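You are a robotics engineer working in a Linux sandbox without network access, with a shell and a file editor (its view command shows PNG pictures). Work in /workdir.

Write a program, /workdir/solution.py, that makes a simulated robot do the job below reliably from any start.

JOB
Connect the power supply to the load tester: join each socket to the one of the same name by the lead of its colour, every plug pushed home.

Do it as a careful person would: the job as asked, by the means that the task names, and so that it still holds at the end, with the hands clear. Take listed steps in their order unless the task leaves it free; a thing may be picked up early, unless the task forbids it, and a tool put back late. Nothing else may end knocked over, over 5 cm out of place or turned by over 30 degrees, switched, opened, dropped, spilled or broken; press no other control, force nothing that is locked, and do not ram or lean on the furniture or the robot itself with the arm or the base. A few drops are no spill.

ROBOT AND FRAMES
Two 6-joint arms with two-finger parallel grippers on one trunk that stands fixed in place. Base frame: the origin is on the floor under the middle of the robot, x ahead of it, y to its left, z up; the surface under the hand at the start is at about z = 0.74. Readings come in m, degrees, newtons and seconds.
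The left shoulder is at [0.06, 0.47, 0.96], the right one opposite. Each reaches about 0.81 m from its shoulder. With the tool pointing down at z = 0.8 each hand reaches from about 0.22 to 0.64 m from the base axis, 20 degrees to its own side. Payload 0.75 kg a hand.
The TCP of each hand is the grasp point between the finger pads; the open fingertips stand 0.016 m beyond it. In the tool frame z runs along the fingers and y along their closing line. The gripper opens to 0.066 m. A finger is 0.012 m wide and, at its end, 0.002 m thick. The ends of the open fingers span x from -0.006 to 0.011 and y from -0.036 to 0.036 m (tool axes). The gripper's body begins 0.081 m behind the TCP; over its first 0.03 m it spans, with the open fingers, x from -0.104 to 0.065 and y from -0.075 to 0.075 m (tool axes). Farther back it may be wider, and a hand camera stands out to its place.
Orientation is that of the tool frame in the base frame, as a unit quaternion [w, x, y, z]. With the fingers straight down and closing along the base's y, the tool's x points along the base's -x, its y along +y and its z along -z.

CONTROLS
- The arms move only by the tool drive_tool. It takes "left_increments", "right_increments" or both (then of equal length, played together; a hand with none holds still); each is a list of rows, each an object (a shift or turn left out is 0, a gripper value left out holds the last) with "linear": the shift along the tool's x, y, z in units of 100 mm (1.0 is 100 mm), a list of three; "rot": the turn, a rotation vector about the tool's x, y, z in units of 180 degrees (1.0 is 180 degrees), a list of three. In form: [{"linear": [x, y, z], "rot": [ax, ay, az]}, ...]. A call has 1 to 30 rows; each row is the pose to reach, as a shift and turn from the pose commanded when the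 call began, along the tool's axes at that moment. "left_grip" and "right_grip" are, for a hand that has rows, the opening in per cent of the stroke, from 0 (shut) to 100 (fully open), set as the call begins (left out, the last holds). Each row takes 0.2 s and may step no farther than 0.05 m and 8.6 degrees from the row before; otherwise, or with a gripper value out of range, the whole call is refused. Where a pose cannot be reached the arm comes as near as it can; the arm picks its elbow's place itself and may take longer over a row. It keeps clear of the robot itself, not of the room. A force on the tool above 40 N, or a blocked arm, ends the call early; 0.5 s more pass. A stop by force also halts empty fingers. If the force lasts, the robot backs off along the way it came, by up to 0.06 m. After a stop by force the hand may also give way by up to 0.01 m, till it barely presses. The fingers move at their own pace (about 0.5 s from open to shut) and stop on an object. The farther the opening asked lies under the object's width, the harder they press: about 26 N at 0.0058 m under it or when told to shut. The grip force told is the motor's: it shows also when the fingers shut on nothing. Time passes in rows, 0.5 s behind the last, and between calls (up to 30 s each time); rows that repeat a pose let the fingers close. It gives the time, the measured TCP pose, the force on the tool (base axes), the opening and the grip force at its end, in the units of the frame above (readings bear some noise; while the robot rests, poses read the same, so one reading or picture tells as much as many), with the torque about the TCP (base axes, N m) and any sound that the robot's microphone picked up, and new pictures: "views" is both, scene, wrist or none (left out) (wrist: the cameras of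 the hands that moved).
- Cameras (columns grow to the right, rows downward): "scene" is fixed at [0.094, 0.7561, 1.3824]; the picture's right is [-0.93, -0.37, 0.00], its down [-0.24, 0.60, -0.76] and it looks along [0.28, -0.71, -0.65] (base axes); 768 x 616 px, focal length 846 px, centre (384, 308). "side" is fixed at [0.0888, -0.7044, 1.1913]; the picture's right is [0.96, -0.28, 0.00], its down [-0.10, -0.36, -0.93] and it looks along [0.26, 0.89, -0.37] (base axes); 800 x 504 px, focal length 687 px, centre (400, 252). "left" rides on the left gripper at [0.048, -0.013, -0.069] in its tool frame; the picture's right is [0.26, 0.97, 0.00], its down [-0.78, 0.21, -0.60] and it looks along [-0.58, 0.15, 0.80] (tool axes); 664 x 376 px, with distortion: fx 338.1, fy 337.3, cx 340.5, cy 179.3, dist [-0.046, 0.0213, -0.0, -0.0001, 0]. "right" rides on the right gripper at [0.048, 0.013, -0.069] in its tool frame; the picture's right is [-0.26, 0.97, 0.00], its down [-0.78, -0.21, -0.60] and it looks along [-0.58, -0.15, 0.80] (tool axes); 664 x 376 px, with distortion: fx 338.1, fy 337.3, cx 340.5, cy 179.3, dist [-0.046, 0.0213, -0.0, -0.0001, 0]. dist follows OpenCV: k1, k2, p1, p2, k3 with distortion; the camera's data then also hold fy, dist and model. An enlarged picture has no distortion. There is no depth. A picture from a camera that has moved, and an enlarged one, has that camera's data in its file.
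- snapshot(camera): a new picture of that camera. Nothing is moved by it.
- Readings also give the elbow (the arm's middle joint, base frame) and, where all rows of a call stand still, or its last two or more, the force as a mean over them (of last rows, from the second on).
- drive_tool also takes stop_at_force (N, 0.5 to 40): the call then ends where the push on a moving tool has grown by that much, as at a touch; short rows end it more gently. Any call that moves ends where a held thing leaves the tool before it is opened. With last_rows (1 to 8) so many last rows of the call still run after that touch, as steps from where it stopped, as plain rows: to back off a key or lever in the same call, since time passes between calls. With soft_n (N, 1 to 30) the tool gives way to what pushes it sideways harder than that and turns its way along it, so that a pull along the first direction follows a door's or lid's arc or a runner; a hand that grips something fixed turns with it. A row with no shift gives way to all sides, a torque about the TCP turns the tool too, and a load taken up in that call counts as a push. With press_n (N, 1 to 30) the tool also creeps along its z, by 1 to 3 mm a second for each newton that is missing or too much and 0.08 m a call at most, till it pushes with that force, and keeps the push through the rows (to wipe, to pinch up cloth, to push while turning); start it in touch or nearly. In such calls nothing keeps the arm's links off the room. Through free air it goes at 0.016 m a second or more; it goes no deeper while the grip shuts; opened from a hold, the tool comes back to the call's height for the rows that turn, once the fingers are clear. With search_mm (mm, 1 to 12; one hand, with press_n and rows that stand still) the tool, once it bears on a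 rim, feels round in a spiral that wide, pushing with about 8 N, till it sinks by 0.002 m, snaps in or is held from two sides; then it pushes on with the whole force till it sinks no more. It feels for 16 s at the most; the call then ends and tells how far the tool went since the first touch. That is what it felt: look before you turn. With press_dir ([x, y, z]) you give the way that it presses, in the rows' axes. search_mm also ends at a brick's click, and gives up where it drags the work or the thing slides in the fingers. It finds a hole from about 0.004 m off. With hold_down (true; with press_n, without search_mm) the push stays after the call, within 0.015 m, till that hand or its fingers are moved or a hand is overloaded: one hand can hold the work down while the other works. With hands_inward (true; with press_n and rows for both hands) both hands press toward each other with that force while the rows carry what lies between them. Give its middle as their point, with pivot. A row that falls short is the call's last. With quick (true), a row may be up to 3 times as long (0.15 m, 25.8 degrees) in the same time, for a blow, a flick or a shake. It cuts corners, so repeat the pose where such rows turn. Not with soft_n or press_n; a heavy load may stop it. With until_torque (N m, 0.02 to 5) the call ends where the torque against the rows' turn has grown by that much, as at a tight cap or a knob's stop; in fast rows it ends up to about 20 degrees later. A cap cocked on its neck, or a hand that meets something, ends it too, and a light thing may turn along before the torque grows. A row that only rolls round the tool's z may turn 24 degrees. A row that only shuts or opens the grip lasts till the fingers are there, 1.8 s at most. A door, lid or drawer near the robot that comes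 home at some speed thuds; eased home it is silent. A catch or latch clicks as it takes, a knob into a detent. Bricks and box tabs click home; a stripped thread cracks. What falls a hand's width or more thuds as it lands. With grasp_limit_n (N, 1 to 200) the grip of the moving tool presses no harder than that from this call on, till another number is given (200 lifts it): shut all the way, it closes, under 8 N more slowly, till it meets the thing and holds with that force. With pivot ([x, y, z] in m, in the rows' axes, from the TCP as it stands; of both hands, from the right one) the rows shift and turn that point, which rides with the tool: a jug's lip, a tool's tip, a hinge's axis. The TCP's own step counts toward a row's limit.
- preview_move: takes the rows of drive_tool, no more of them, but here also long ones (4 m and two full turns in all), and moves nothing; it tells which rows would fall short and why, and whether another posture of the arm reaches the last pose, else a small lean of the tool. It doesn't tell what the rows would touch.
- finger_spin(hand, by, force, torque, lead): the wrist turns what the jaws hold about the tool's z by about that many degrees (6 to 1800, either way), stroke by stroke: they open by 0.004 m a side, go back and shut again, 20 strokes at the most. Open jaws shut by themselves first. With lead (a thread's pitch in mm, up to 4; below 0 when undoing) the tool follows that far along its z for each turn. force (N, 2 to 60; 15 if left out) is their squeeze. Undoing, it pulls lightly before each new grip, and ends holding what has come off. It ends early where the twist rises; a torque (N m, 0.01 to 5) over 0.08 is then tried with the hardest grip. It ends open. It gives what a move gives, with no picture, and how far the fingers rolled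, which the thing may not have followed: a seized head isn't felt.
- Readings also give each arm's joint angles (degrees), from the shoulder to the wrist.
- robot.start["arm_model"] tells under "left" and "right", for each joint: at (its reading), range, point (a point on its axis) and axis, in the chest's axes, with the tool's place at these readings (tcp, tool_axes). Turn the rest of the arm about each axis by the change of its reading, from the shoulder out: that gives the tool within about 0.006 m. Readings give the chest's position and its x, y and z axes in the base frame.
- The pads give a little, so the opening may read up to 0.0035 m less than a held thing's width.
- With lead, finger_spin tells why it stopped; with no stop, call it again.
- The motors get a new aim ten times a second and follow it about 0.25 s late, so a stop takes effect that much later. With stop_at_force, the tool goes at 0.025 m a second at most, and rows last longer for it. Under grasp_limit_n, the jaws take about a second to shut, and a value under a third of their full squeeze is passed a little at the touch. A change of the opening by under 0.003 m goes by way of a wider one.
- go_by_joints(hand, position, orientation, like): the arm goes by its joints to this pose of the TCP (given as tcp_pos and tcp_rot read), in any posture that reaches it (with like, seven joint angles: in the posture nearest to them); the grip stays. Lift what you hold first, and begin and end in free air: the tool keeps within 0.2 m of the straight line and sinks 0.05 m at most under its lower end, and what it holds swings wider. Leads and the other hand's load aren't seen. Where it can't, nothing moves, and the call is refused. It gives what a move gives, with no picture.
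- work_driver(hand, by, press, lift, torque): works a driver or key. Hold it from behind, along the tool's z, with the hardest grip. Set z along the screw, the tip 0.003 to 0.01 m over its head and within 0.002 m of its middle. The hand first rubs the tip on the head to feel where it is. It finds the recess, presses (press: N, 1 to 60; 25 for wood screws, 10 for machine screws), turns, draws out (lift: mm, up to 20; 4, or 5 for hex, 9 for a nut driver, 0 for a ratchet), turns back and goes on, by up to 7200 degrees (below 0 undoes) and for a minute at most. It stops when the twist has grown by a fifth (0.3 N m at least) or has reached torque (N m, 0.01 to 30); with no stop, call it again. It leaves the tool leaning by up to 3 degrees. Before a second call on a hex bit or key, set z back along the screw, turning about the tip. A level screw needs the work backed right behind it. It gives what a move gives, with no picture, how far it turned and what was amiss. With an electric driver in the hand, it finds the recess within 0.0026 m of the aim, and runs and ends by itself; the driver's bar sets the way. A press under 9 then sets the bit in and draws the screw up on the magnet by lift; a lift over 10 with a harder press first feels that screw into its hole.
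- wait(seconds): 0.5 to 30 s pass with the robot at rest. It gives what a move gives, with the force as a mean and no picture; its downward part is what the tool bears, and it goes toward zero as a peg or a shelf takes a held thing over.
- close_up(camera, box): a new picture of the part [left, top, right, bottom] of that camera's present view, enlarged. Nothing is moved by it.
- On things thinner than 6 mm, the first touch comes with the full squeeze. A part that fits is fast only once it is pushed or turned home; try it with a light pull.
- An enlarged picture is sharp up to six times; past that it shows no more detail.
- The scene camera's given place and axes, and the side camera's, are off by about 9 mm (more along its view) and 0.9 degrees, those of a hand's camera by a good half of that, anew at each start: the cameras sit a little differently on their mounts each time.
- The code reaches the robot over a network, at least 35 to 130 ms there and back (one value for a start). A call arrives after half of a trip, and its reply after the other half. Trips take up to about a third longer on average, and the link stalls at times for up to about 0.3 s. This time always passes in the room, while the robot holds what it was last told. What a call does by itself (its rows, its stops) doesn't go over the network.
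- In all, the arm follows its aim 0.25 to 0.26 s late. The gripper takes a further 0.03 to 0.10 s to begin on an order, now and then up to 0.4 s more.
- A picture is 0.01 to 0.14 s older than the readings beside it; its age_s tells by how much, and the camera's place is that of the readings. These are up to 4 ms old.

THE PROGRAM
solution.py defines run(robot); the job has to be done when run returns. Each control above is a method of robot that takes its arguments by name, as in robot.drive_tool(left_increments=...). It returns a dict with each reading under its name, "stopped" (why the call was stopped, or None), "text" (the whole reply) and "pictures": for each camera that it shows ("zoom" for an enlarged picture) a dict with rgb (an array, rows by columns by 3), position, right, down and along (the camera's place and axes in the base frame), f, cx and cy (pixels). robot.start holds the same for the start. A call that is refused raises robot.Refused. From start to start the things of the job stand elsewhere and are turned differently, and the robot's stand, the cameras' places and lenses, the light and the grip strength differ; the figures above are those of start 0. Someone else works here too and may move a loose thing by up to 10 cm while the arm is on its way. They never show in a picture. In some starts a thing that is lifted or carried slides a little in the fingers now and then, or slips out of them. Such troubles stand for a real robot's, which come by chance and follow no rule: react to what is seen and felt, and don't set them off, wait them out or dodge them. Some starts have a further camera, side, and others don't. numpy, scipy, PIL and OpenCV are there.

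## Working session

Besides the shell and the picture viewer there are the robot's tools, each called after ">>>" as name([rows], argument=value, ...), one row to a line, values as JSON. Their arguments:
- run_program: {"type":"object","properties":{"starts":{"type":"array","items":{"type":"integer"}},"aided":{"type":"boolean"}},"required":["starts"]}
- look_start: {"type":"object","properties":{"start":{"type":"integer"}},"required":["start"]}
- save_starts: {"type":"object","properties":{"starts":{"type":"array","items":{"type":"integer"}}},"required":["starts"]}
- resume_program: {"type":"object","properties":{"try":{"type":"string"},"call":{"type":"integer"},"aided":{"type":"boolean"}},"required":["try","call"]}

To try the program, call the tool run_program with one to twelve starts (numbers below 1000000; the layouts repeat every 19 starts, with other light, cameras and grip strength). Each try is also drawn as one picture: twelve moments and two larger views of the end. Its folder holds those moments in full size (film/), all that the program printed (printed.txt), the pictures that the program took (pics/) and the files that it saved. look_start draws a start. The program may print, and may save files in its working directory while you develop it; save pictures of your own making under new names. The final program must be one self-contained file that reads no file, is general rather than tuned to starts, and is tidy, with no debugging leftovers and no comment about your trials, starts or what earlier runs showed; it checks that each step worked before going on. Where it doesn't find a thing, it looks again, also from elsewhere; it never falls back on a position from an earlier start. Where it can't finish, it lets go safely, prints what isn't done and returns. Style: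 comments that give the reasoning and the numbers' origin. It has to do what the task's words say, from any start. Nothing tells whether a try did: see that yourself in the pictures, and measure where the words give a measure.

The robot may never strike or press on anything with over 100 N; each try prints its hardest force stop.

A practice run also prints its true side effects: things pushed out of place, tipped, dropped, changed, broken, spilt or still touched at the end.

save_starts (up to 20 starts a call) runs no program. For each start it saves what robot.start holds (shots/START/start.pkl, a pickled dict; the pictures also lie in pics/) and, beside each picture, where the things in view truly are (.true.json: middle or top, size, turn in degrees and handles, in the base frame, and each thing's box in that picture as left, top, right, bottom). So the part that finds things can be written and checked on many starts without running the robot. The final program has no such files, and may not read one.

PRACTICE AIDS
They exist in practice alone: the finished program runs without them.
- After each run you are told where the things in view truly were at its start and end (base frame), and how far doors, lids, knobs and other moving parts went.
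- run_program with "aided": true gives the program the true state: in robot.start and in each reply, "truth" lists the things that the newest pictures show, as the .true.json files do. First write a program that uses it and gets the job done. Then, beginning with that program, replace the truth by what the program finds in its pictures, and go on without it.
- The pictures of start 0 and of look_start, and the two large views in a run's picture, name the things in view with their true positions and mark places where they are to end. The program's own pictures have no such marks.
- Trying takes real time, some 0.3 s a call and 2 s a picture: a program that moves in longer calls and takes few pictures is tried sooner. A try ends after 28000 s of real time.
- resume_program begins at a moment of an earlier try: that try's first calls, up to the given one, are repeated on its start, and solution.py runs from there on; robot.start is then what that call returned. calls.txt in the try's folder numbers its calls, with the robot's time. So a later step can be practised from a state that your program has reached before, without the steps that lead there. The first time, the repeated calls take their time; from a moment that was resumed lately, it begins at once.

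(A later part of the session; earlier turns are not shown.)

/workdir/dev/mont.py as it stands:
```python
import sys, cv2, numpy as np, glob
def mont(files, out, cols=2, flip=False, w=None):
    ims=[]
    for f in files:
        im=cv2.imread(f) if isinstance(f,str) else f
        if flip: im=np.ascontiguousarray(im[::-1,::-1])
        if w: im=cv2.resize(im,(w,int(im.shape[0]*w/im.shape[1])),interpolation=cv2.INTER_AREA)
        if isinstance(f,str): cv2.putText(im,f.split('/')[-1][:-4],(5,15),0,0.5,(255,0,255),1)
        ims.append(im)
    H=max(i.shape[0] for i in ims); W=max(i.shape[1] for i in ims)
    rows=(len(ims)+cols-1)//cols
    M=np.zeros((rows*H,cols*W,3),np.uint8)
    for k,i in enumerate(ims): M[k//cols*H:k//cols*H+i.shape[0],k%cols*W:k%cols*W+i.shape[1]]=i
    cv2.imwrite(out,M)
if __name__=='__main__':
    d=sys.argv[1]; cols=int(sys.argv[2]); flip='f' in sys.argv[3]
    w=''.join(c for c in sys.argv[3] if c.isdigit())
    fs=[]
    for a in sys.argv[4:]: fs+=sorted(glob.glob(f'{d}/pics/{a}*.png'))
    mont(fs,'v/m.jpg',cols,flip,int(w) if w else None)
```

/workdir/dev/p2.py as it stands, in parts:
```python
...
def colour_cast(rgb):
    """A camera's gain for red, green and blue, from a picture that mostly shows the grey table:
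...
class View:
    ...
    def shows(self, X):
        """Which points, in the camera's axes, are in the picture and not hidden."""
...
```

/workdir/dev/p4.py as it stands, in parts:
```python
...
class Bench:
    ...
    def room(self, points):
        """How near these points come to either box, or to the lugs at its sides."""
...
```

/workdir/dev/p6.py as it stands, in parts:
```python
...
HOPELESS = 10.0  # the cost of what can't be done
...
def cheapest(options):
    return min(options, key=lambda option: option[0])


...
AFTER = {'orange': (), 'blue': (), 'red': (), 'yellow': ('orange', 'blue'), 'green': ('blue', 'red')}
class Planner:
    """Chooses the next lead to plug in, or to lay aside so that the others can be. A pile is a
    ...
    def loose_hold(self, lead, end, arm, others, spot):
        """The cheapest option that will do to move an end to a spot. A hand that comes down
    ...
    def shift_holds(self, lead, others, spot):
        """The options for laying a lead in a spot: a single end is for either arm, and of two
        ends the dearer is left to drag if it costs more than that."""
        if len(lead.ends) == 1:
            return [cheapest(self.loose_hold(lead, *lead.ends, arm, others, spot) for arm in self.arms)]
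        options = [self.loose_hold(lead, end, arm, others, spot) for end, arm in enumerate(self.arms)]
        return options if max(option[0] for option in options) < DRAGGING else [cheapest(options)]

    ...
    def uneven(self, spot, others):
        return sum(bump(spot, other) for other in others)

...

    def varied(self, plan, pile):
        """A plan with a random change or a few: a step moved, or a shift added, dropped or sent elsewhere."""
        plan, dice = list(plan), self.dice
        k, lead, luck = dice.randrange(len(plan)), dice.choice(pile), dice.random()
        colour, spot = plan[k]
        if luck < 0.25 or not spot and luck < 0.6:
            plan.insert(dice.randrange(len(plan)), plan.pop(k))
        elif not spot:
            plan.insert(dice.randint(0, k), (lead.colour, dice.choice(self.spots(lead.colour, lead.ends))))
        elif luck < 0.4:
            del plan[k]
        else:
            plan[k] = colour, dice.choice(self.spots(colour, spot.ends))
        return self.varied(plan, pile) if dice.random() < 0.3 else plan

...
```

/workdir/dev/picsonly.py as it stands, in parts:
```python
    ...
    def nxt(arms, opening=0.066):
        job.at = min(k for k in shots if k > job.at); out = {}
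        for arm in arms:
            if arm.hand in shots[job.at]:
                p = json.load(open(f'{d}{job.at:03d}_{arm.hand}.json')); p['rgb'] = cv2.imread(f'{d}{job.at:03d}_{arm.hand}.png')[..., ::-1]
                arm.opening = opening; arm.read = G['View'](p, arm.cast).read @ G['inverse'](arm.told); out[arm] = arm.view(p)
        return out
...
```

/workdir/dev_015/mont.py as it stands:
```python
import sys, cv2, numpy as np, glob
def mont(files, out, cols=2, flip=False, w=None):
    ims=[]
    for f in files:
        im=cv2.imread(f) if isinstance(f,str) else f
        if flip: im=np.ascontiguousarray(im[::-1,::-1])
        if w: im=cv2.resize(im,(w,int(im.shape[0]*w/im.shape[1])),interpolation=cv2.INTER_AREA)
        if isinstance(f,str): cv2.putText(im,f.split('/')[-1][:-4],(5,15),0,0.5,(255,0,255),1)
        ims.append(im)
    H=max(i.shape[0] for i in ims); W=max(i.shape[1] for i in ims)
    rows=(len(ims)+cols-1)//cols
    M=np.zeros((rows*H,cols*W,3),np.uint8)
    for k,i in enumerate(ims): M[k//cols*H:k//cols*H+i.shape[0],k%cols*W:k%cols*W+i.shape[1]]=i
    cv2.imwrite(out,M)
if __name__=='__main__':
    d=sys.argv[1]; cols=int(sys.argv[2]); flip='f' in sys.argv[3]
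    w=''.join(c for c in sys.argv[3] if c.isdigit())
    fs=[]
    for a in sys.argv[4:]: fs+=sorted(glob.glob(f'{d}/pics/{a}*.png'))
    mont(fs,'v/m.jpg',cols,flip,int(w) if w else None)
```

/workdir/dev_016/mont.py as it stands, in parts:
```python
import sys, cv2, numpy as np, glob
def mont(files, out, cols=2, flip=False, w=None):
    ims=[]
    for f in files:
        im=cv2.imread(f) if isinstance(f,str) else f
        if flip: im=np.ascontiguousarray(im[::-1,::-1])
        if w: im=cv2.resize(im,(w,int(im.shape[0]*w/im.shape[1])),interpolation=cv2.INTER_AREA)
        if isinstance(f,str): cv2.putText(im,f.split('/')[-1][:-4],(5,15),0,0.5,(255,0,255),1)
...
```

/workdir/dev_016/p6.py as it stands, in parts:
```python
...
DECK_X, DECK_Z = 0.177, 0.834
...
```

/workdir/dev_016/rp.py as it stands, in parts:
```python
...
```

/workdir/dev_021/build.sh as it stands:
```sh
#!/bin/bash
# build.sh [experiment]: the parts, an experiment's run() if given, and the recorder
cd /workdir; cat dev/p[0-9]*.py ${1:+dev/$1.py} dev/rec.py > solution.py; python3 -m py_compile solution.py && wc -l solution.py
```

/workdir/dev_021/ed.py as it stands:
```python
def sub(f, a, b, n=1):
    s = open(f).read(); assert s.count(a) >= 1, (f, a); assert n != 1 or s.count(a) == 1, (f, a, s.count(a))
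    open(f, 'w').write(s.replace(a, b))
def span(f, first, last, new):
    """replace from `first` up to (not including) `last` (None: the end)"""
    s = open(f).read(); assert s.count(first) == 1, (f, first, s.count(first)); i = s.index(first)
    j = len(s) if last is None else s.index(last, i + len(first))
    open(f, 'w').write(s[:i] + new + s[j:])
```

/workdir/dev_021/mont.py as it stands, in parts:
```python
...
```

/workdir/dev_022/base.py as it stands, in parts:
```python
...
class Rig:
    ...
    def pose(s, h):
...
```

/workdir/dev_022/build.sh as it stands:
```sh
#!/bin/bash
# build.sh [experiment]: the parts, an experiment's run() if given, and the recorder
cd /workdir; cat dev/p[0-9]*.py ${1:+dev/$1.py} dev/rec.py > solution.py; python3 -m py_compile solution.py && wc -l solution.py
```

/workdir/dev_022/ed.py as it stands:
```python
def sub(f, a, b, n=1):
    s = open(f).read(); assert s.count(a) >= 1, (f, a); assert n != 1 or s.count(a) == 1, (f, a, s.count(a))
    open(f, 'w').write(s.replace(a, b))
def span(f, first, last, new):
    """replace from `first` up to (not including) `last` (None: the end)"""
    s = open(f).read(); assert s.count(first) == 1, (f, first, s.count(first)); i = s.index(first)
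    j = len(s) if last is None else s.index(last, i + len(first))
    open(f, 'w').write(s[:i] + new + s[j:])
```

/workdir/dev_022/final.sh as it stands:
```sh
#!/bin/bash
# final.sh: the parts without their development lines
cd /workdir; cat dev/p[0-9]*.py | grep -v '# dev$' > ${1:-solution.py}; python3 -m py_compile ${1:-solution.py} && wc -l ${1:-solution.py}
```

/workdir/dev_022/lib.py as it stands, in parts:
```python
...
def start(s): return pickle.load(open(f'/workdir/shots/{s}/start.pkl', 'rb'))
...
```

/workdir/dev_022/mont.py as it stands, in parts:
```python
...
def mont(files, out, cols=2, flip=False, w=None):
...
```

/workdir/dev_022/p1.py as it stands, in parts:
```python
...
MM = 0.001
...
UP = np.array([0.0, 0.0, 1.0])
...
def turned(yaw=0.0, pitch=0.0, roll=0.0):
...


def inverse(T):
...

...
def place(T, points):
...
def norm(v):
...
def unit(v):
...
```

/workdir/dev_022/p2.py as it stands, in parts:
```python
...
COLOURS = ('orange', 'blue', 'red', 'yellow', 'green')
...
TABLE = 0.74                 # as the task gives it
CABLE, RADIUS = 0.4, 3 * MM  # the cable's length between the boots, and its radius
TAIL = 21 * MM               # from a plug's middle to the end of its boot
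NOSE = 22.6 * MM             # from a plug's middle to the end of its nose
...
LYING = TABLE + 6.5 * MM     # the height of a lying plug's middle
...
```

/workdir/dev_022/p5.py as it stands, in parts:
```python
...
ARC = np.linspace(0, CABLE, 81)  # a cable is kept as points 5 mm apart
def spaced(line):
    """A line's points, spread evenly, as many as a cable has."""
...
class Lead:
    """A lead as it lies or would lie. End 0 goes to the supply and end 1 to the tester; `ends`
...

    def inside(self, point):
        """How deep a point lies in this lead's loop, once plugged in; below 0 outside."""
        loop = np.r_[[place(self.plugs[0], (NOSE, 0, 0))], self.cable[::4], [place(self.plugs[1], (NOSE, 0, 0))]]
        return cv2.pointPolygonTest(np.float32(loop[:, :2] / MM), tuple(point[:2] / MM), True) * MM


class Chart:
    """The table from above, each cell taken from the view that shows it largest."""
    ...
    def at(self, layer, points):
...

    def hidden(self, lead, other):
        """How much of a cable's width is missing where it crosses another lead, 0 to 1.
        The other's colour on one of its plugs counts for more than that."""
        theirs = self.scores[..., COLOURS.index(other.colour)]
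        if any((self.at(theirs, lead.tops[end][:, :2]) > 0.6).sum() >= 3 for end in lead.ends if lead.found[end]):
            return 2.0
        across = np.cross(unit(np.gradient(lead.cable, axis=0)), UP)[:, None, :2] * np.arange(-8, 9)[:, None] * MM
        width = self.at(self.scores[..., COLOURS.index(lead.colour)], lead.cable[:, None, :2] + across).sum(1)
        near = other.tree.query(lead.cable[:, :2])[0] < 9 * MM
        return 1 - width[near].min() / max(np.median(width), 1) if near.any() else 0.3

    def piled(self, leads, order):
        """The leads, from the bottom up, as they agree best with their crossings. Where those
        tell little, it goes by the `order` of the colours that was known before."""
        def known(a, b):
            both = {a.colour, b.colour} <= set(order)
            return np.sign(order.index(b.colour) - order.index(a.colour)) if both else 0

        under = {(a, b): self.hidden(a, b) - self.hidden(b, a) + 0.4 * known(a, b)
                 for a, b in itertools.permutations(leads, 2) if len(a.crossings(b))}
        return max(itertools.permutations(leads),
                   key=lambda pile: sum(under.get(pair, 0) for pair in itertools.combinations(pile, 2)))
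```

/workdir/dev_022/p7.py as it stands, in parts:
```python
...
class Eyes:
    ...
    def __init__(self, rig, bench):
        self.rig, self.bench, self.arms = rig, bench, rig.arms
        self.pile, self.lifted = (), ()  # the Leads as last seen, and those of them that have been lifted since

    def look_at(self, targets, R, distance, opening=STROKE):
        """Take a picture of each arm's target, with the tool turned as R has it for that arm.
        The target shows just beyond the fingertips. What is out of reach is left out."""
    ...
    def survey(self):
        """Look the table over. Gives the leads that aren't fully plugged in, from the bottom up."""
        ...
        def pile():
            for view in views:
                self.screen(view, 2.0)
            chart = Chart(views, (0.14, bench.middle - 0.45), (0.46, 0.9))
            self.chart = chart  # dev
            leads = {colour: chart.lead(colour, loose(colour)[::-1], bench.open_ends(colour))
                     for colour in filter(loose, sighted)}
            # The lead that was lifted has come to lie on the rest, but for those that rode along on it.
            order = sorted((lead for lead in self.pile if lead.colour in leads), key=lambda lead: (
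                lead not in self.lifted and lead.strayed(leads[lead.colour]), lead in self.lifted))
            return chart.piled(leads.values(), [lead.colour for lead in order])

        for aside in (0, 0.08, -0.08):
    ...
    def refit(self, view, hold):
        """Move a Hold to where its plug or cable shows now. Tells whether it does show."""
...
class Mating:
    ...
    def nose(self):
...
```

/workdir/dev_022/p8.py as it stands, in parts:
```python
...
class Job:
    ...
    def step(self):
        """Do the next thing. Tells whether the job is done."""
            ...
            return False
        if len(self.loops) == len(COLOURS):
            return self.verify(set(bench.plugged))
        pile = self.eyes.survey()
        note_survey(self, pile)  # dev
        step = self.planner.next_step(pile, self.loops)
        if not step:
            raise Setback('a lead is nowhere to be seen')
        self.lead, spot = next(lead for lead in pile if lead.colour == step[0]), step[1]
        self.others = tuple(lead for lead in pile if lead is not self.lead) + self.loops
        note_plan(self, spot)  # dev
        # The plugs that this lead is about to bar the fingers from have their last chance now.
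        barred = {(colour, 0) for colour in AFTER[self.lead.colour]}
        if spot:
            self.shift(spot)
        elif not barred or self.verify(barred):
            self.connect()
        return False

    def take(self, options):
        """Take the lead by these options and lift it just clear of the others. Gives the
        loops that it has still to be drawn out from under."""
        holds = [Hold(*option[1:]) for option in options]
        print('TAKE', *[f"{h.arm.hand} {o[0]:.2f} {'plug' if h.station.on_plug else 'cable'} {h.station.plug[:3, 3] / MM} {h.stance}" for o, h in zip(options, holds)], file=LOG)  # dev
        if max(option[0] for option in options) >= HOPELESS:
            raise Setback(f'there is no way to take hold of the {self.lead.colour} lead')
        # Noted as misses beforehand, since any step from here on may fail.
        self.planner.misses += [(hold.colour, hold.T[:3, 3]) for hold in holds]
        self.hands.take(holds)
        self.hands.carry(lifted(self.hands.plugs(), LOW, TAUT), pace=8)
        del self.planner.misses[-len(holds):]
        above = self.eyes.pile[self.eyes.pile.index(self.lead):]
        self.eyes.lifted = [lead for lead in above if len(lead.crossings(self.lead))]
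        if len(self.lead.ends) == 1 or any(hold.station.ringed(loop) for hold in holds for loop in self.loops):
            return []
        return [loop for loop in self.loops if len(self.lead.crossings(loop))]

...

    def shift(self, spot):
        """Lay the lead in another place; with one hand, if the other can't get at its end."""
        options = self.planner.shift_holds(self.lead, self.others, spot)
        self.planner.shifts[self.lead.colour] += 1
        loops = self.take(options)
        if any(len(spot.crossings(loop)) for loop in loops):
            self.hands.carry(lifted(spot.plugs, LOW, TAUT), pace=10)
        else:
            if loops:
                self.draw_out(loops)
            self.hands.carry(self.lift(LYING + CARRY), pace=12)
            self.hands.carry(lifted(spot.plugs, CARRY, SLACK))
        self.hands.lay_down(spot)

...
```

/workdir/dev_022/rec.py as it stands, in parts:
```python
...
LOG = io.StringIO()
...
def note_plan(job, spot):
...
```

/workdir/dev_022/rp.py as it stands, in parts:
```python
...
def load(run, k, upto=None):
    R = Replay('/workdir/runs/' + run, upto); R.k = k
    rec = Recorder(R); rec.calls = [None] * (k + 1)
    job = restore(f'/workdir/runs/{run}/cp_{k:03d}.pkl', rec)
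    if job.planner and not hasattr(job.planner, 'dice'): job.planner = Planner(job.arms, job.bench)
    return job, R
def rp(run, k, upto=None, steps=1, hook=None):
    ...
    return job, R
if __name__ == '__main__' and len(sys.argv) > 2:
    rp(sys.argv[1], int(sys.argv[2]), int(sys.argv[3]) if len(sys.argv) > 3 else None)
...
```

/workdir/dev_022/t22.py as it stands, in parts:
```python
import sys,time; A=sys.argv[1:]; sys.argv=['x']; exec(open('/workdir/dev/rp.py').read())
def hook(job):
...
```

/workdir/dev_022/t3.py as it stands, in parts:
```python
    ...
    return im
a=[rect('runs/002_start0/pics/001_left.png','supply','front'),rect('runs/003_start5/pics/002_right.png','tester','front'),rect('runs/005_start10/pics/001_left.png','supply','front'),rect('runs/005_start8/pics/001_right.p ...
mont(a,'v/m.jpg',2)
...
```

```bash
cd /workdir && export OMP_NUM_THREADS=1 OPENBLAS_NUM_THREADS=1 && python3 - <<'EOF'
import sys; sys.path.insert(0, 'dev')
from ed import sub
sub('dev/rp.py', "    if job.planner and not hasattr", "    for arm in job.arms: arm.cast = colour_cast(R.start['pictures'][arm.hand]['rgb'])\n    if job.planner and not hasattr")
EOF
mkdir -p cache && cat > dev/t38.py <<'EOF'
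"""t38.py runs : redo and cache each survey; compare with the logged one"""
import sys; A=sys.argv[1:]; sys.argv=['x']; exec(open('/workdir/dev/rp.py').read())
import re
class Done(BaseException): pass
for run in A:
    old={}; k=0
    for l in open(f'runs/{run}/log.txt'):
        if l[0]=='#': k=int(l[1:].split()[0])
        if l.startswith('LEAD'):
            v=[np.array(x.split(),float) for x in re.findall(r'\[([-0-9. e+]+)\]',l)]
            old.setdefault(k,{})[l.split()[1]]=(v,l.count('True'))
    worst=[]; notes=[]
    for f in sorted(glob.glob(f'runs/{run}/cp_*.pkl')):
        k=int(f[-7:-4]); job,R=load(run,k)
        def stop(self,pile,loops): raise Done
        Planner.next_step=stop
        try: job.step(); continue
        except Done: pass
        except (Over,Setback): notes.append(f'{k}:over'); continue
        pile,ch=job.eyes.pile,job.eyes.chart; o=old.get(R.k)
        pickle.dump(dict(rgb=ch.rgb.astype(np.float16),scores=ch.scores.astype(np.float16),corner=ch.corner,leads=[(l.colour,l.plugs,l.cable,l.ends,l.found) for l in pile],boxes=job.bench.boxes,plugged=job.bench.plugged),open(f'cache/{run}_{k:03d}.pkl','wb'))
        if not o: notes.append(f'{k}:calls'); continue
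        if set(o)!={l.colour for l in pile} or any(sum(l.found)!=o[l.colour][1] for l in pile): notes.append(f'{k}:found')
        worst.append(max(norm(T[:3,3]/MM-v[:3]) for l in pile if l.colour in o for T,v in zip(l.plugs,o[l.colour][0])))
    print(run,np.array(worst),*notes,flush=True)
EOF
R=($(ls -d runs/019* runs/020* runs/021* | xargs -n1 basename))
python3 dev/t38.py ${R[@]:0:9} > /tmp/c1.txt 2>&1 &
python3 dev/t38.py ${R[@]:9:9} > /tmp/c2.txt 2>&1; wait; cat /tmp/c1.txt /tmp/c2.txt
```

```text
Still running in the background as job /tmp/bash_jobs.1000/b44e5e08c1cf (pid 8258).
```

```bash
cd /workdir && python3 - <<'EOF'
import sys; sys.path.insert(0, 'dev')
from ed import sub, span
f='dev/p5.py'
span(f, "    def hidden(self, lead, other):", "    def piled(", '''    def showing(self, lead):
        """For each point of a cable, the share of its width that shows."""
        across = np.cross(unit(np.gradient(lead.cable, axis=0)), UP)[:, None, :2] * np.arange(-8, 9)[:, None] * MM
        width = self.at(self.scores[..., COLOURS.index(lead.colour)], lead.cable[:, None, :2] + across).sum(1)
        return width / max(np.median(width), 1)

    def hidden(self, lead, other):
        """How much of a cable's width is missing where it crosses another lead, 0 to 1.
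        The other's colour on one of its plugs counts for more than that."""
        theirs = self.scores[..., COLOURS.index(other.colour)]
        if any((self.at(theirs, lead.tops[end][:, :2]) > 0.6).sum() >= 3 for end in lead.ends if lead.found[end]):
            return 2.0
        near = other.tree.query(lead.cable[:, :2])[0] < 9 * MM
        return 1 - self.showing(lead)[near].min() if near.any() else 0.3

    def covered(self, lead, other):
        """The points of a cable where the other lead's colour shows in place of its own."""
        theirs = self.at(self.scores[..., COLOURS.index(other.colour)], lead.cable[:, :2])
        return lead.cable[(self.showing(lead) < 0.35) & (theirs > 0.6) & (other.tree.query(lead.cable[:, :2])[0] < RADIUS * 2)]

    def twists(self, leads):
        """Two leads that each pass under the other are twisted together. Gives each end that lies on
        top as (lead, end, other lead, the number of cable points from that end to where it goes under)."""
        found = []
        for lead, other in itertools.permutations([lead for lead in leads if len(lead.ends) == 2], 2):
            under, over = self.covered(lead, other), self.covered(other, lead)
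            for end in (0, 1) if len(under) and len(over) else ():
                dives, tops = (cKDTree(lead.cable[::1 - 2 * end]).query(points)[1].min() for points in (under, over))
                # Cables this stiff need 3 cm or more to change places.
                if tops + 6 <= dives:
                    found.append((lead, end, other, dives))
        return found

''')
EOF
cat > dev/t39.py <<'EOF'
import sys; A=sys.argv[1:]; sys.argv=['x']; exec(open('/workdir/dev/rp.py').read())
import os
def cached(f):
    c=pickle.load(open(f,'rb')); ch=Chart.__new__(Chart); ch.rgb,ch.scores,ch.corner=np.float32(c['rgb']),np.float32(c['scores']),c['corner']
    return ch,[Lead(*l) for l in c['leads']],c
if __name__=='__main__':
  ims=[]; fs=sorted(glob.glob('cache/*.pkl')); print(len(fs))
  for f in fs:
    ch,leads,c=cached(f); t=ch.twists(leads)
    if t:
        n=os.path.basename(f)[:-4]; print(n,[(a.colour[0],e,b.colour[0],int(k)) for a,e,b,k in t])
        ims.append(cv2.putText(cv2.resize(np.uint8(ch.rgb)[::-1,::-1,::-1][30:210,70:390],None,fx=1.4,fy=1.4),n,(5,20),0,0.6,(0,255,255),2))
  if ims: mont(ims[:18],'v/m.jpg',3)
EOF
cat /tmp/c1.txt /tmp/c2.txt
```

```text
019_start0 [ 3.9 14.4  3.3  3.6  0.6  0.6  0.3  4.7  0.3  1.5  0.1]
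019_start11 [2.9 1.  6.2 4.8 5.4 1.  0.7 0.2 0. ]
019_start13 [ 0.7  8.1 11.3  1.2  0.3  0.2  1.5  0.2  1.1  1.2]
019_start2 [1.1 1.  1.1 3.5 2.3 2.5 2.2 0.8 0.5 0.4]
020_start17 [5.2 1.8 1.4 0.3 2.9 0.3 1.1 0.4 0.3 0.2]
020_start18 [0.9 1.1 3.3 2.8 4.7 1.8 3.1 1.9 1.7]
020_start22 [2.9 0.7 8.7 0.5 1.5 7.6 7.1 9.2 0.7 8.9 8.6 0.3 0.4]
021_start20 [2.7 1.7 5.1 5.  4.  6.2 0.2 2.4 0.2 0.1]
```

```bash
cd /workdir && export OMP_NUM_THREADS=1 OPENBLAS_NUM_THREADS=1 && cat /tmp/c1.txt /tmp/c2.txt | grep -E "found|calls|over"; cat > dev/t40.py <<'EOF'
import pickle, glob, re, numpy as np, os, collections
np.set_printoptions(precision=1, suppress=True, linewidth=200)
E={'old':[], 'new':[]}; big=[]
for d in sorted(glob.glob('runs/019*')+glob.glob('runs/020*')+glob.glob('runs/021*')):
    run=os.path.basename(d); calls=pickle.load(open(d+'/calls.pkl','rb')); old={}; k=0
    for l in open(d+'/log.txt'):
        if l[0]=='#': k=int(l[1:].split()[0])
        if l.startswith('LEAD'): old.setdefault(k,{})[l.split()[1]]=[np.array(x.split(),float) for x in re.findall(r'\[([-0-9. e+]+)\]',l)]
    rows=[]
    for f in sorted(glob.glob(f'cache/{run}_*.pkl')):
        k0=int(f[-7:-4]); k=min(j for j in old if j>k0); c=pickle.load(open(f,'rb'))
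        T=[t for j in range(k0+1,k+1) if isinstance(calls[j][2],dict) for t in (calls[j][2].get('truth') or [])]
        for colour,plugs,cable,ends,found in c['leads']:
            tt=[t for t in T if t['name']==colour+' block plug']
            for e in ends:
                if not found[e] or not tt or colour not in old[k]: continue
                t=min(tt,key=lambda t:np.linalg.norm(np.array(t['centre'])-plugs[e][:3,3])); p=np.array(t['centre'])*1e3
                rows.append((e,*(old[k][colour][e][:3]-p),*(plugs[e][:3,3]*1e3-p),k0,'obryg'.index(colour[0])))
    rows=np.array(rows)
    for e in (0,1):
        r=rows[rows[:,0]==e]; m=np.median(np.r_[r[:,1:4],r[:,4:7]],0)
        a,b=(np.linalg.norm((r[:,s]-m)[:,:2],axis=1) for s in (slice(1,4),slice(4,7)))
        E['old']+=list(a); E['new']+=list(b)
        big+=[(run,int(x[7]),'obryg'[int(x[8])],e,(x[1:4]-m),(x[4:7]-m)) for x,u,v in zip(r,a,b) if max(u,v)>9]
for k in E: print(k,len(E[k]),np.percentile(E[k],[50,75,90,97,99,100]))
for b in big[:25]: print(*b)
EOF
python3 dev/t40.py; python3 dev/t39.py
```

```text
old 1342 [0.8 1.3 1.9 2.8 4.1 7.5]
new 1342 [0.8 1.2 1.8 2.6 4.1 8.9]
188
019_start13_000 [('b', 1, 'g', 57), ('g', 0, 'b', 41)]
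019_start13_034 [('g', 0, 'b', 35), ('b', 1, 'g', 44)]
```

```bash
cd /workdir && export OMP_NUM_THREADS=1 OPENBLAS_NUM_THREADS=1 && python3 - <<'EOF'
import sys; sys.path.insert(0, 'dev')
from ed import sub, span
f='dev/p5.py'
sub(f, """        return lead.cable[(self.showing(lead) < 0.35) & (theirs > 0.6) & (other.tree.query(lead.cable[:, :2])[0] < RADIUS * 2)]
""", """        near = other.tree.query(lead.cable[:, :2])[0] < 2 * RADIUS
        return lead.cable[near & (theirs > 0.6) & (self.showing(lead) < 0.35)]
""")
sub(f, '''    def inside(self, point):''', '''    def swung(self, end, other, dives, gap):
        """This lead with one end swung across another lead, to lie `gap` beyond it. It turns
        about the point `dives` from that end, and lies straight from there on."""
        cable, length = self.cable[::1 - 2 * end], ARC[dives] + TAIL
        pivot = pose(cable[dives] * (1, 1, 0), turned(np.arctan2(*(self.plugs[end][:3, 3] - cable[dives])[1::-1])))
        # What counts of the other lead lies between their crossing and the end of this one's nose.
        x, y, _ = place(inverse(pivot), other.beads).T
        beside = (x > 0.04) & (x < length + NOSE)
        if not beside.any():
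            return None
        bearings = np.arctan2(y, x)[beside]
        side = np.sign(bearings[x[beside].argmax()])
        ray = pivot @ pose(rotation=turned(side * ((side * bearings).max() + gap / length)))
        plugs = [ray @ pose((length, 0, LYING)) if k == end else self.plugs[k] for k in (0, 1)]
        line = np.r_[[place(ray, (ARC[dives], 0, TABLE + RADIUS))], cable[dives:]]
        return Lead(self.colour, plugs, spaced(line)[::1 - 2 * end], blur=3 * MM)

    def inside(self, point):''')
f='dev/p6.py'
sub(f, '''    def varied(self, plan, pile):''', '''    def untwisting(self, lead, twists, leads):
        """Neither of two twisted leads can be lifted off the other, till one's upper end has been laid
        across it. Gives the cheapest (cost, Lead, spot, option) for that, if this lead is in a twist."""
        ways = [(np.inf,)]
        for (mover, end, other, dives), gap in itertools.product(twists, (0.025, 0.04, 0.055)):
            spot = mover.swung(end, other, dives, gap) if lead in (mover, other) else None
            # The plug has to land clear of the boxes and the deck, by as much as it may stray.
            if spot and self.bench.room(spot.tops[end]) > 0.015 and spot.tops[end][:, 0].min() > DECK_X + 0.015:
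                others = [item for item in leads if item is not mover]
                option = cheapest(self.loose_hold(mover, end, arm, others, spot) for arm in self.arms)
                cost = option[0] + self.uneven(spot, others) + 0.5 * self.shifts[mover.colour] + 0.02 / gap
                ways.append((cost, mover, spot, option))
        return cheapest(ways) if cheapest(ways)[0] < HOPELESS else None

    def varied(self, plan, pile):''')
f='dev/p7.py'
sub(f, '''that have been lifted since

''', '''that have been lifted since
        self.twists = []                 # the twists among them

''')
sub(f, '''            return chart.piled(leads.values(), [lead.colour for lead in order])
''', '''            self.twists = chart.twists(leads.values())
            return chart.piled(leads.values(), [lead.colour for lead in order])
''')
f='dev/p8.py'
span(f, "        self.lead, spot = next(lead for lead in pile", "        elif not barred or", '''        self.lead, spot = next(lead for lead in pile if lead.colour == step[0]), step[1]
        untwisting = self.planner.untwisting(self.lead, self.eyes.twists, pile + self.loops)
        if untwisting:
            _, self.lead, spot, option = untwisting
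            print('UNTWIST', untwisting[0], option[0], option[2].end, [(a.colour, e, b.colour, k) for a, e, b, k in self.eyes.twists], file=LOG)  # dev
        self.others = tuple(lead for lead in pile if lead is not self.lead) + self.loops
        note_plan(self, spot)  # dev
        # The plugs that this lead is about to bar the fingers from have their last chance now.
        barred = {(colour, 0) for colour in AFTER[self.lead.colour]}
        if spot:
            self.shift(spot, [option] if untwisting else self.planner.shift_holds(self.lead, self.others, spot))
''')
sub(f, '''    def shift(self, spot):
        """Lay the lead in another place; with one hand, if the other can't get at its end."""
        options = self.planner.shift_holds(self.lead, self.others, spot)
''', '''    def shift(self, spot, options):
        """Lay the lead in another place, by one end or both."""
''')
sub(f, '''        if max(option[0] for option in options) >= HOPELESS:
''', '''        if max(option[0] for option in options) >= HOPELESS:
            # Better to go back to a hold that has failed than to have none.
            self.planner.misses = [miss for miss in self.planner.misses if miss[0] != self.lead.colour]
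''')
EOF
cat > dev/t37.py <<'EOF'
import sys; sys.path.insert(0,'dev')
from picsonly import *
G, job = load('022_start51', 51); LOG=G['LOG']
ims=[]
for k in (25,51,72,92,155,173,195,213):
    job.at=k-1
    pile=job.eyes.survey(); ch=job.eyes.chart
    lead=next(l for l in pile if l.colour=='green')
    u=job.planner.untwisting(lead,job.eyes.twists,pile)
    print(k,[(a.colour[0],e,b.colour[0],int(j)) for a,e,b,j in job.eyes.twists], u and (round(u[0],2),u[1].colour,round(u[3][0],2),u[3][1].hand,u[3][2].on_plug,u[3][3]),flush=True)
    im=cv2.resize(np.uint8(ch.rgb)[::-1,::-1,::-1],None,fx=2,fy=2); h,w=im.shape[:2]
    px=lambda p: np.int32(np.c_[w-((p[:,1]-ch.corner[1])/ch.CELL+0.5)*2, h-((p[:,0]-ch.corner[0])/ch.CELL+0.5)*2]*8)
    if u:
        cv2.polylines(im,[px(u[2].cable),px(u[2].tops[u[3][2].end])],False,(255,0,255),1,cv2.LINE_AA,3)
        cv2.circle(im,tuple(map(int,px(u[3][2].T[None,:3,3])[0]//8)),5,(255,255,0),1)
    ims.append(cv2.putText(im[100:420,140:780].copy(),str(k),(5,20),0,0.7,(0,255,255),2))
from mont import mont; mont(ims,'v/m.jpg',2)
EOF
cat > dev/t41.py <<'EOF'
import sys; sys.path.insert(0,'dev')
from picsonly import *
G, job = load('022_start41', 41); LOG=G['LOG']; print(LOG.getvalue()[-160:])
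for k,far in ((115,121),(125,131),(144,150)):
    job.at=k-1; pile=job.eyes.survey(); lead=next(l for l in pile if l.colour=='green'); print(k,job.at,[(l.colour[0],l.found) for l in pile])
    job.at=far-1
    for _ in range(2):
        v=job.nxt(job.arms,0.029)
        print(job.at,[[bool(job.eyes.refit(v[arm],G['Hold'](arm,st,(6,0,0)))) for st in G['stations'](lead,e)] for e,arm in enumerate(job.arms)])
EOF
rm -f v/m.jpg; timeout 570 python3 dev/t41.py > /tmp/a.txt 2>&1 & timeout 570 python3 dev/t37.py; wait; cat /tmp/a.txt
```

```text
25 [('b', 1, 'g', 58), ('g', 0, 'b', 40)] (np.float64(1.52), 'green', np.float64(0.62), 'left', True, (12, 0, 0))
51 [('b', 1, 'g', 57), ('g', 0, 'b', 25)] (np.float64(1.52), 'green', np.float64(0.62), 'left', True, (12, 0, 0))
72 [('b', 1, 'g', 64), ('g', 0, 'b', 28)] (np.float64(2.43), 'green', np.float64(0.86), 'left', True, (12, 6, 0))
92 [('b', 1, 'g', 49), ('g', 0, 'b', 46)] (np.float64(1.03), 'green', np.float64(0.27), 'left', True, (12, 6, 0))
155 [('b', 1, 'g', 49), ('g', 0, 'b', 46)] (np.float64(1.11), 'blue', np.float64(0.34), 'right', False, (6, -12, 0))
173 [('b', 1, 'g', 45), ('g', 0, 'b', 50)] (np.float64(3.16), 'green', np.float64(0.03), 'left', True, (24, 0, 0))
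195 [('b', 1, 'g', 49), ('g', 0, 'b', 55)] (np.float64(1.13), 'blue', np.float64(0.36), 'right', False, (6, -18, 0))
213 [('b', 1, 'g', 66), ('g', 0, 'b', 40)] (np.float64(1.5), 'blue', np.float64(0.27), 'right', False, (6, 0, 0))
y'): 9, ('right', 'tester'): 9, ('left', 'tester'): 5, ('right', 'supply'): 2}) [ 5.2  7.9  8.6 13.2]
boxes [470.4 193.6 739.9   0. ] [470.8 -77.8 740.1   0. ]

115 118 [('o', [True, True]), ('b', [True, True]), ('r', [True, True]), ('y', [True, True]), ('g', [True, True])]
121 [[True, True, True, True, True, True], [True, True, False, False, False, False]]
123 [[True, True, True, True, True, True], [True, True, True, False, False, False]]
125 127 [('o', [True, True]), ('b', [True, True]), ('r', [True, True]), ('y', [True, True]), ('g', [True, True])]
131 [[True, True, True, True, False, False], [True, True, True, True, False, False]]
132 [[True, True, True, True, False, False], [True, True, True, True, True, False]]
144 146 [('o', [True, True]), ('b', [True, True]), ('r', [True, True]), ('y', [True, True]), ('g', [True, True])]
150 [[True, True, True, True, True, True], [True, True, False, False, False, False]]
151 [[True, True, True, True, True, True], [True, True, True, False, False, False]]
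```

View /workdir/v/m.jpg

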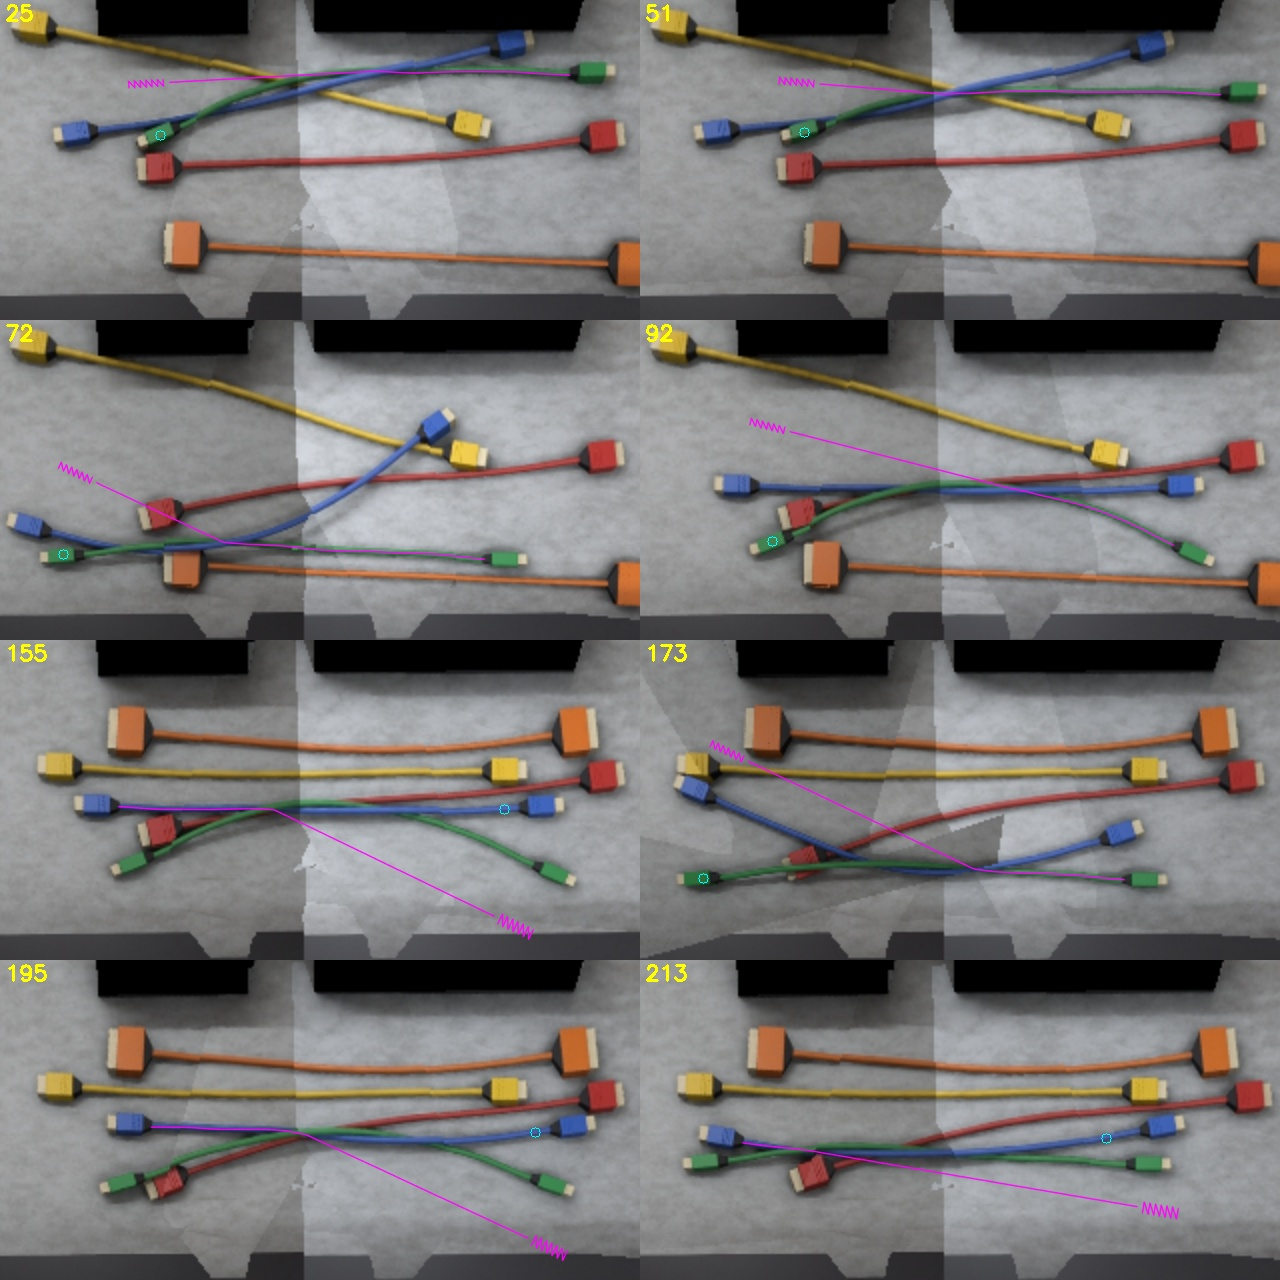

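```bash
cd /workdir && python3 - <<'EOF'
import sys; sys.path.insert(0, 'dev')
from ed import sub, span
sub('dev/p6.py', """            # The plug has to land clear of the boxes and the deck, by as much as it may stray.
            if spot and self.bench.room(spot.tops[end]) > 0.015 and spot.tops[end][:, 0].min() > DECK_X + 0.015:
""", """            # The plug has to land clear of the boxes, and where the deck lets a hand take it again.
            if spot and self.bench.room(spot.tops[end]) > 0.015 and spot.plugs[end][0, 3] > DECK_X + 0.06:
""")
EOF
ls runs/022_start45/pics | grep png | sed 's/_left.png/L/; s/_right.png/R/' | tr '\n' ' ' | sed -E 's/([0-9]+)L \1R/\1B/g'
```

```text
000B 000_scene.png 000_side.png 003B 004B 006B 007B 009B 010B 013B 015B 019L 022L 024R 026B 028B 029B 032B 033B 052B 054B 055B 056B 058B 068B 069B 071B 072B 074B 087L 088L 097L 098L 108R 109R 121B 122B 124B 125B 127B 140L 141L 158B 159B 160B 163L 164L 176L 177L 189B 190B 191B 193B 194B 203L 204L 221B 222B 223B 226L 227L 237L 238L 250B 251B 252B 253B 255B 257B 258B 260B 261B 262B 263B 265B 267B 268B 270B 271B 272B 275L 276L 289B 290B 291B 292B 294B 296B 297B 306L 307L 323B 324B 325B 326B 327B 330L 331L 340L 341L 353B 355B 356B 357B 358B 360B 361B 372L 373L 383R 384R 395B 396B 397B 
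```

```bash
cd /workdir && python3 dev/mont.py runs/022_start45 2 f560 250_left 251_right 257_left 257_right 258_left 258_right 267_left 267_right 270_left 271_right
```

```text
(no output)
```

View /workdir/v/m.jpg

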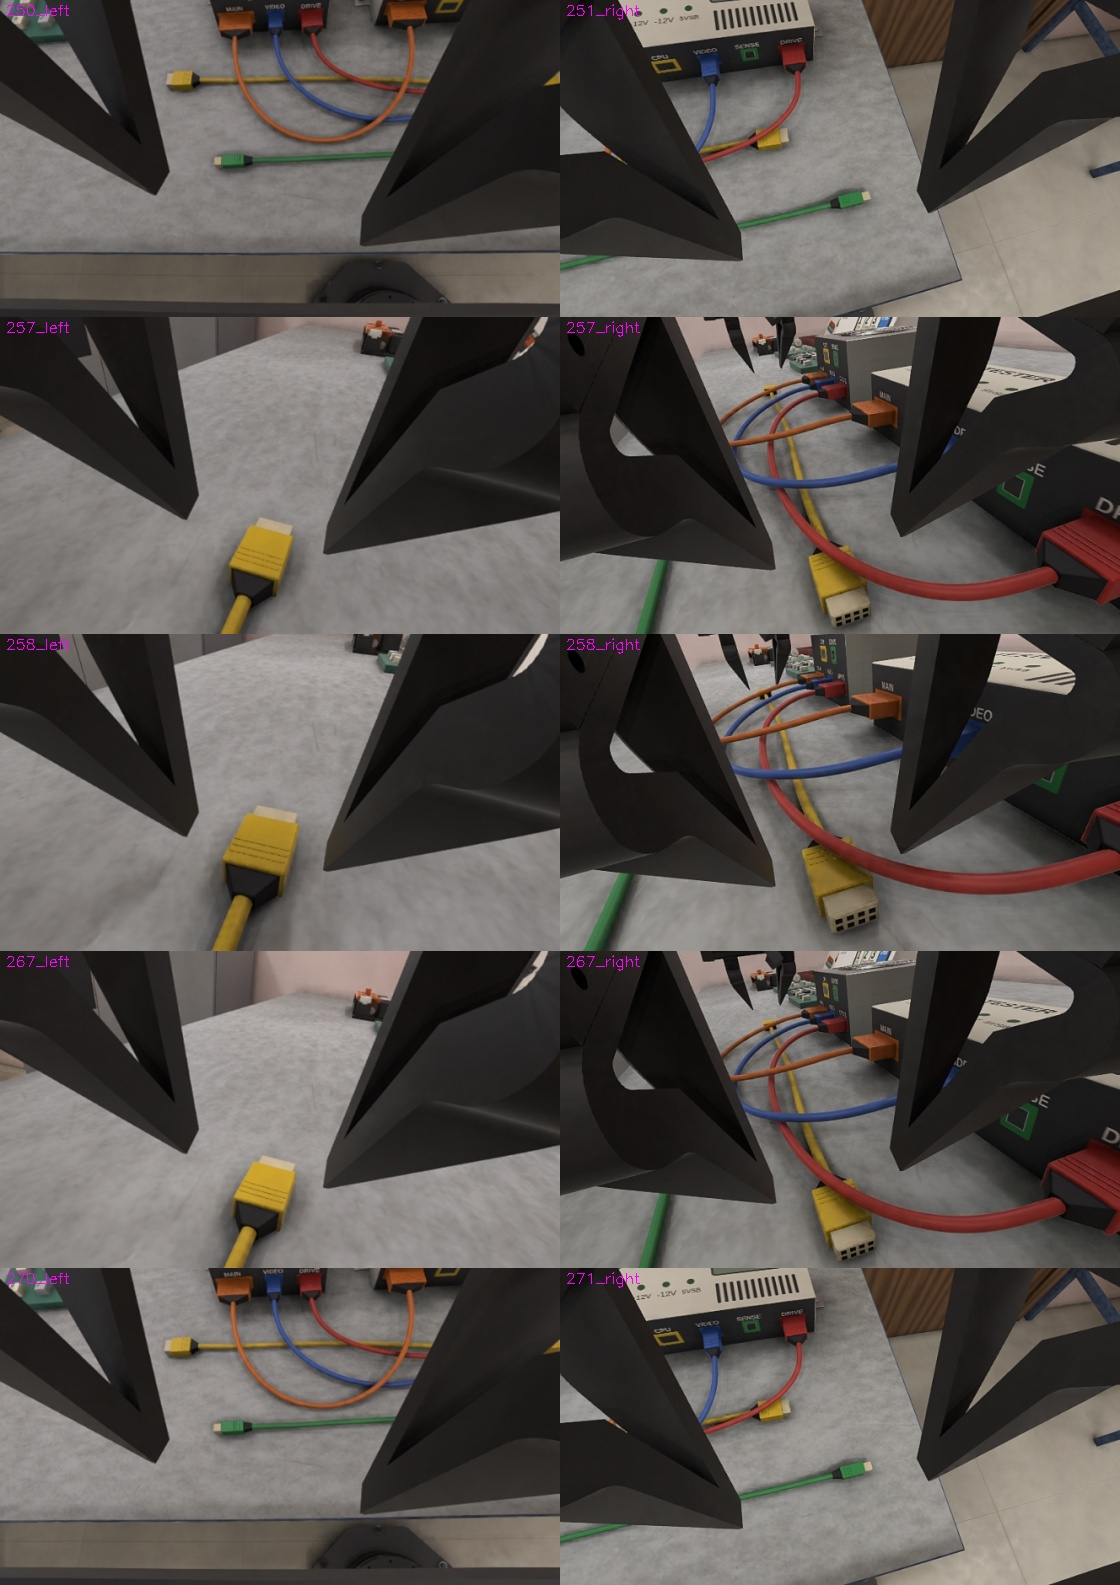

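```bash
cd /workdir && bash dev/final.sh v/fin.py && python3 dev/lint.py v/fin.py | head -4 && awk 'length > 120' v/fin.py; bash dev/build.sh; rm -rf dev_023; cp -r dev dev_023
```

```text
2205 v/fin.py
unused globals []
attrs never read []
methods never used []
unused in edges {'eye'}
2357 solution.py
```

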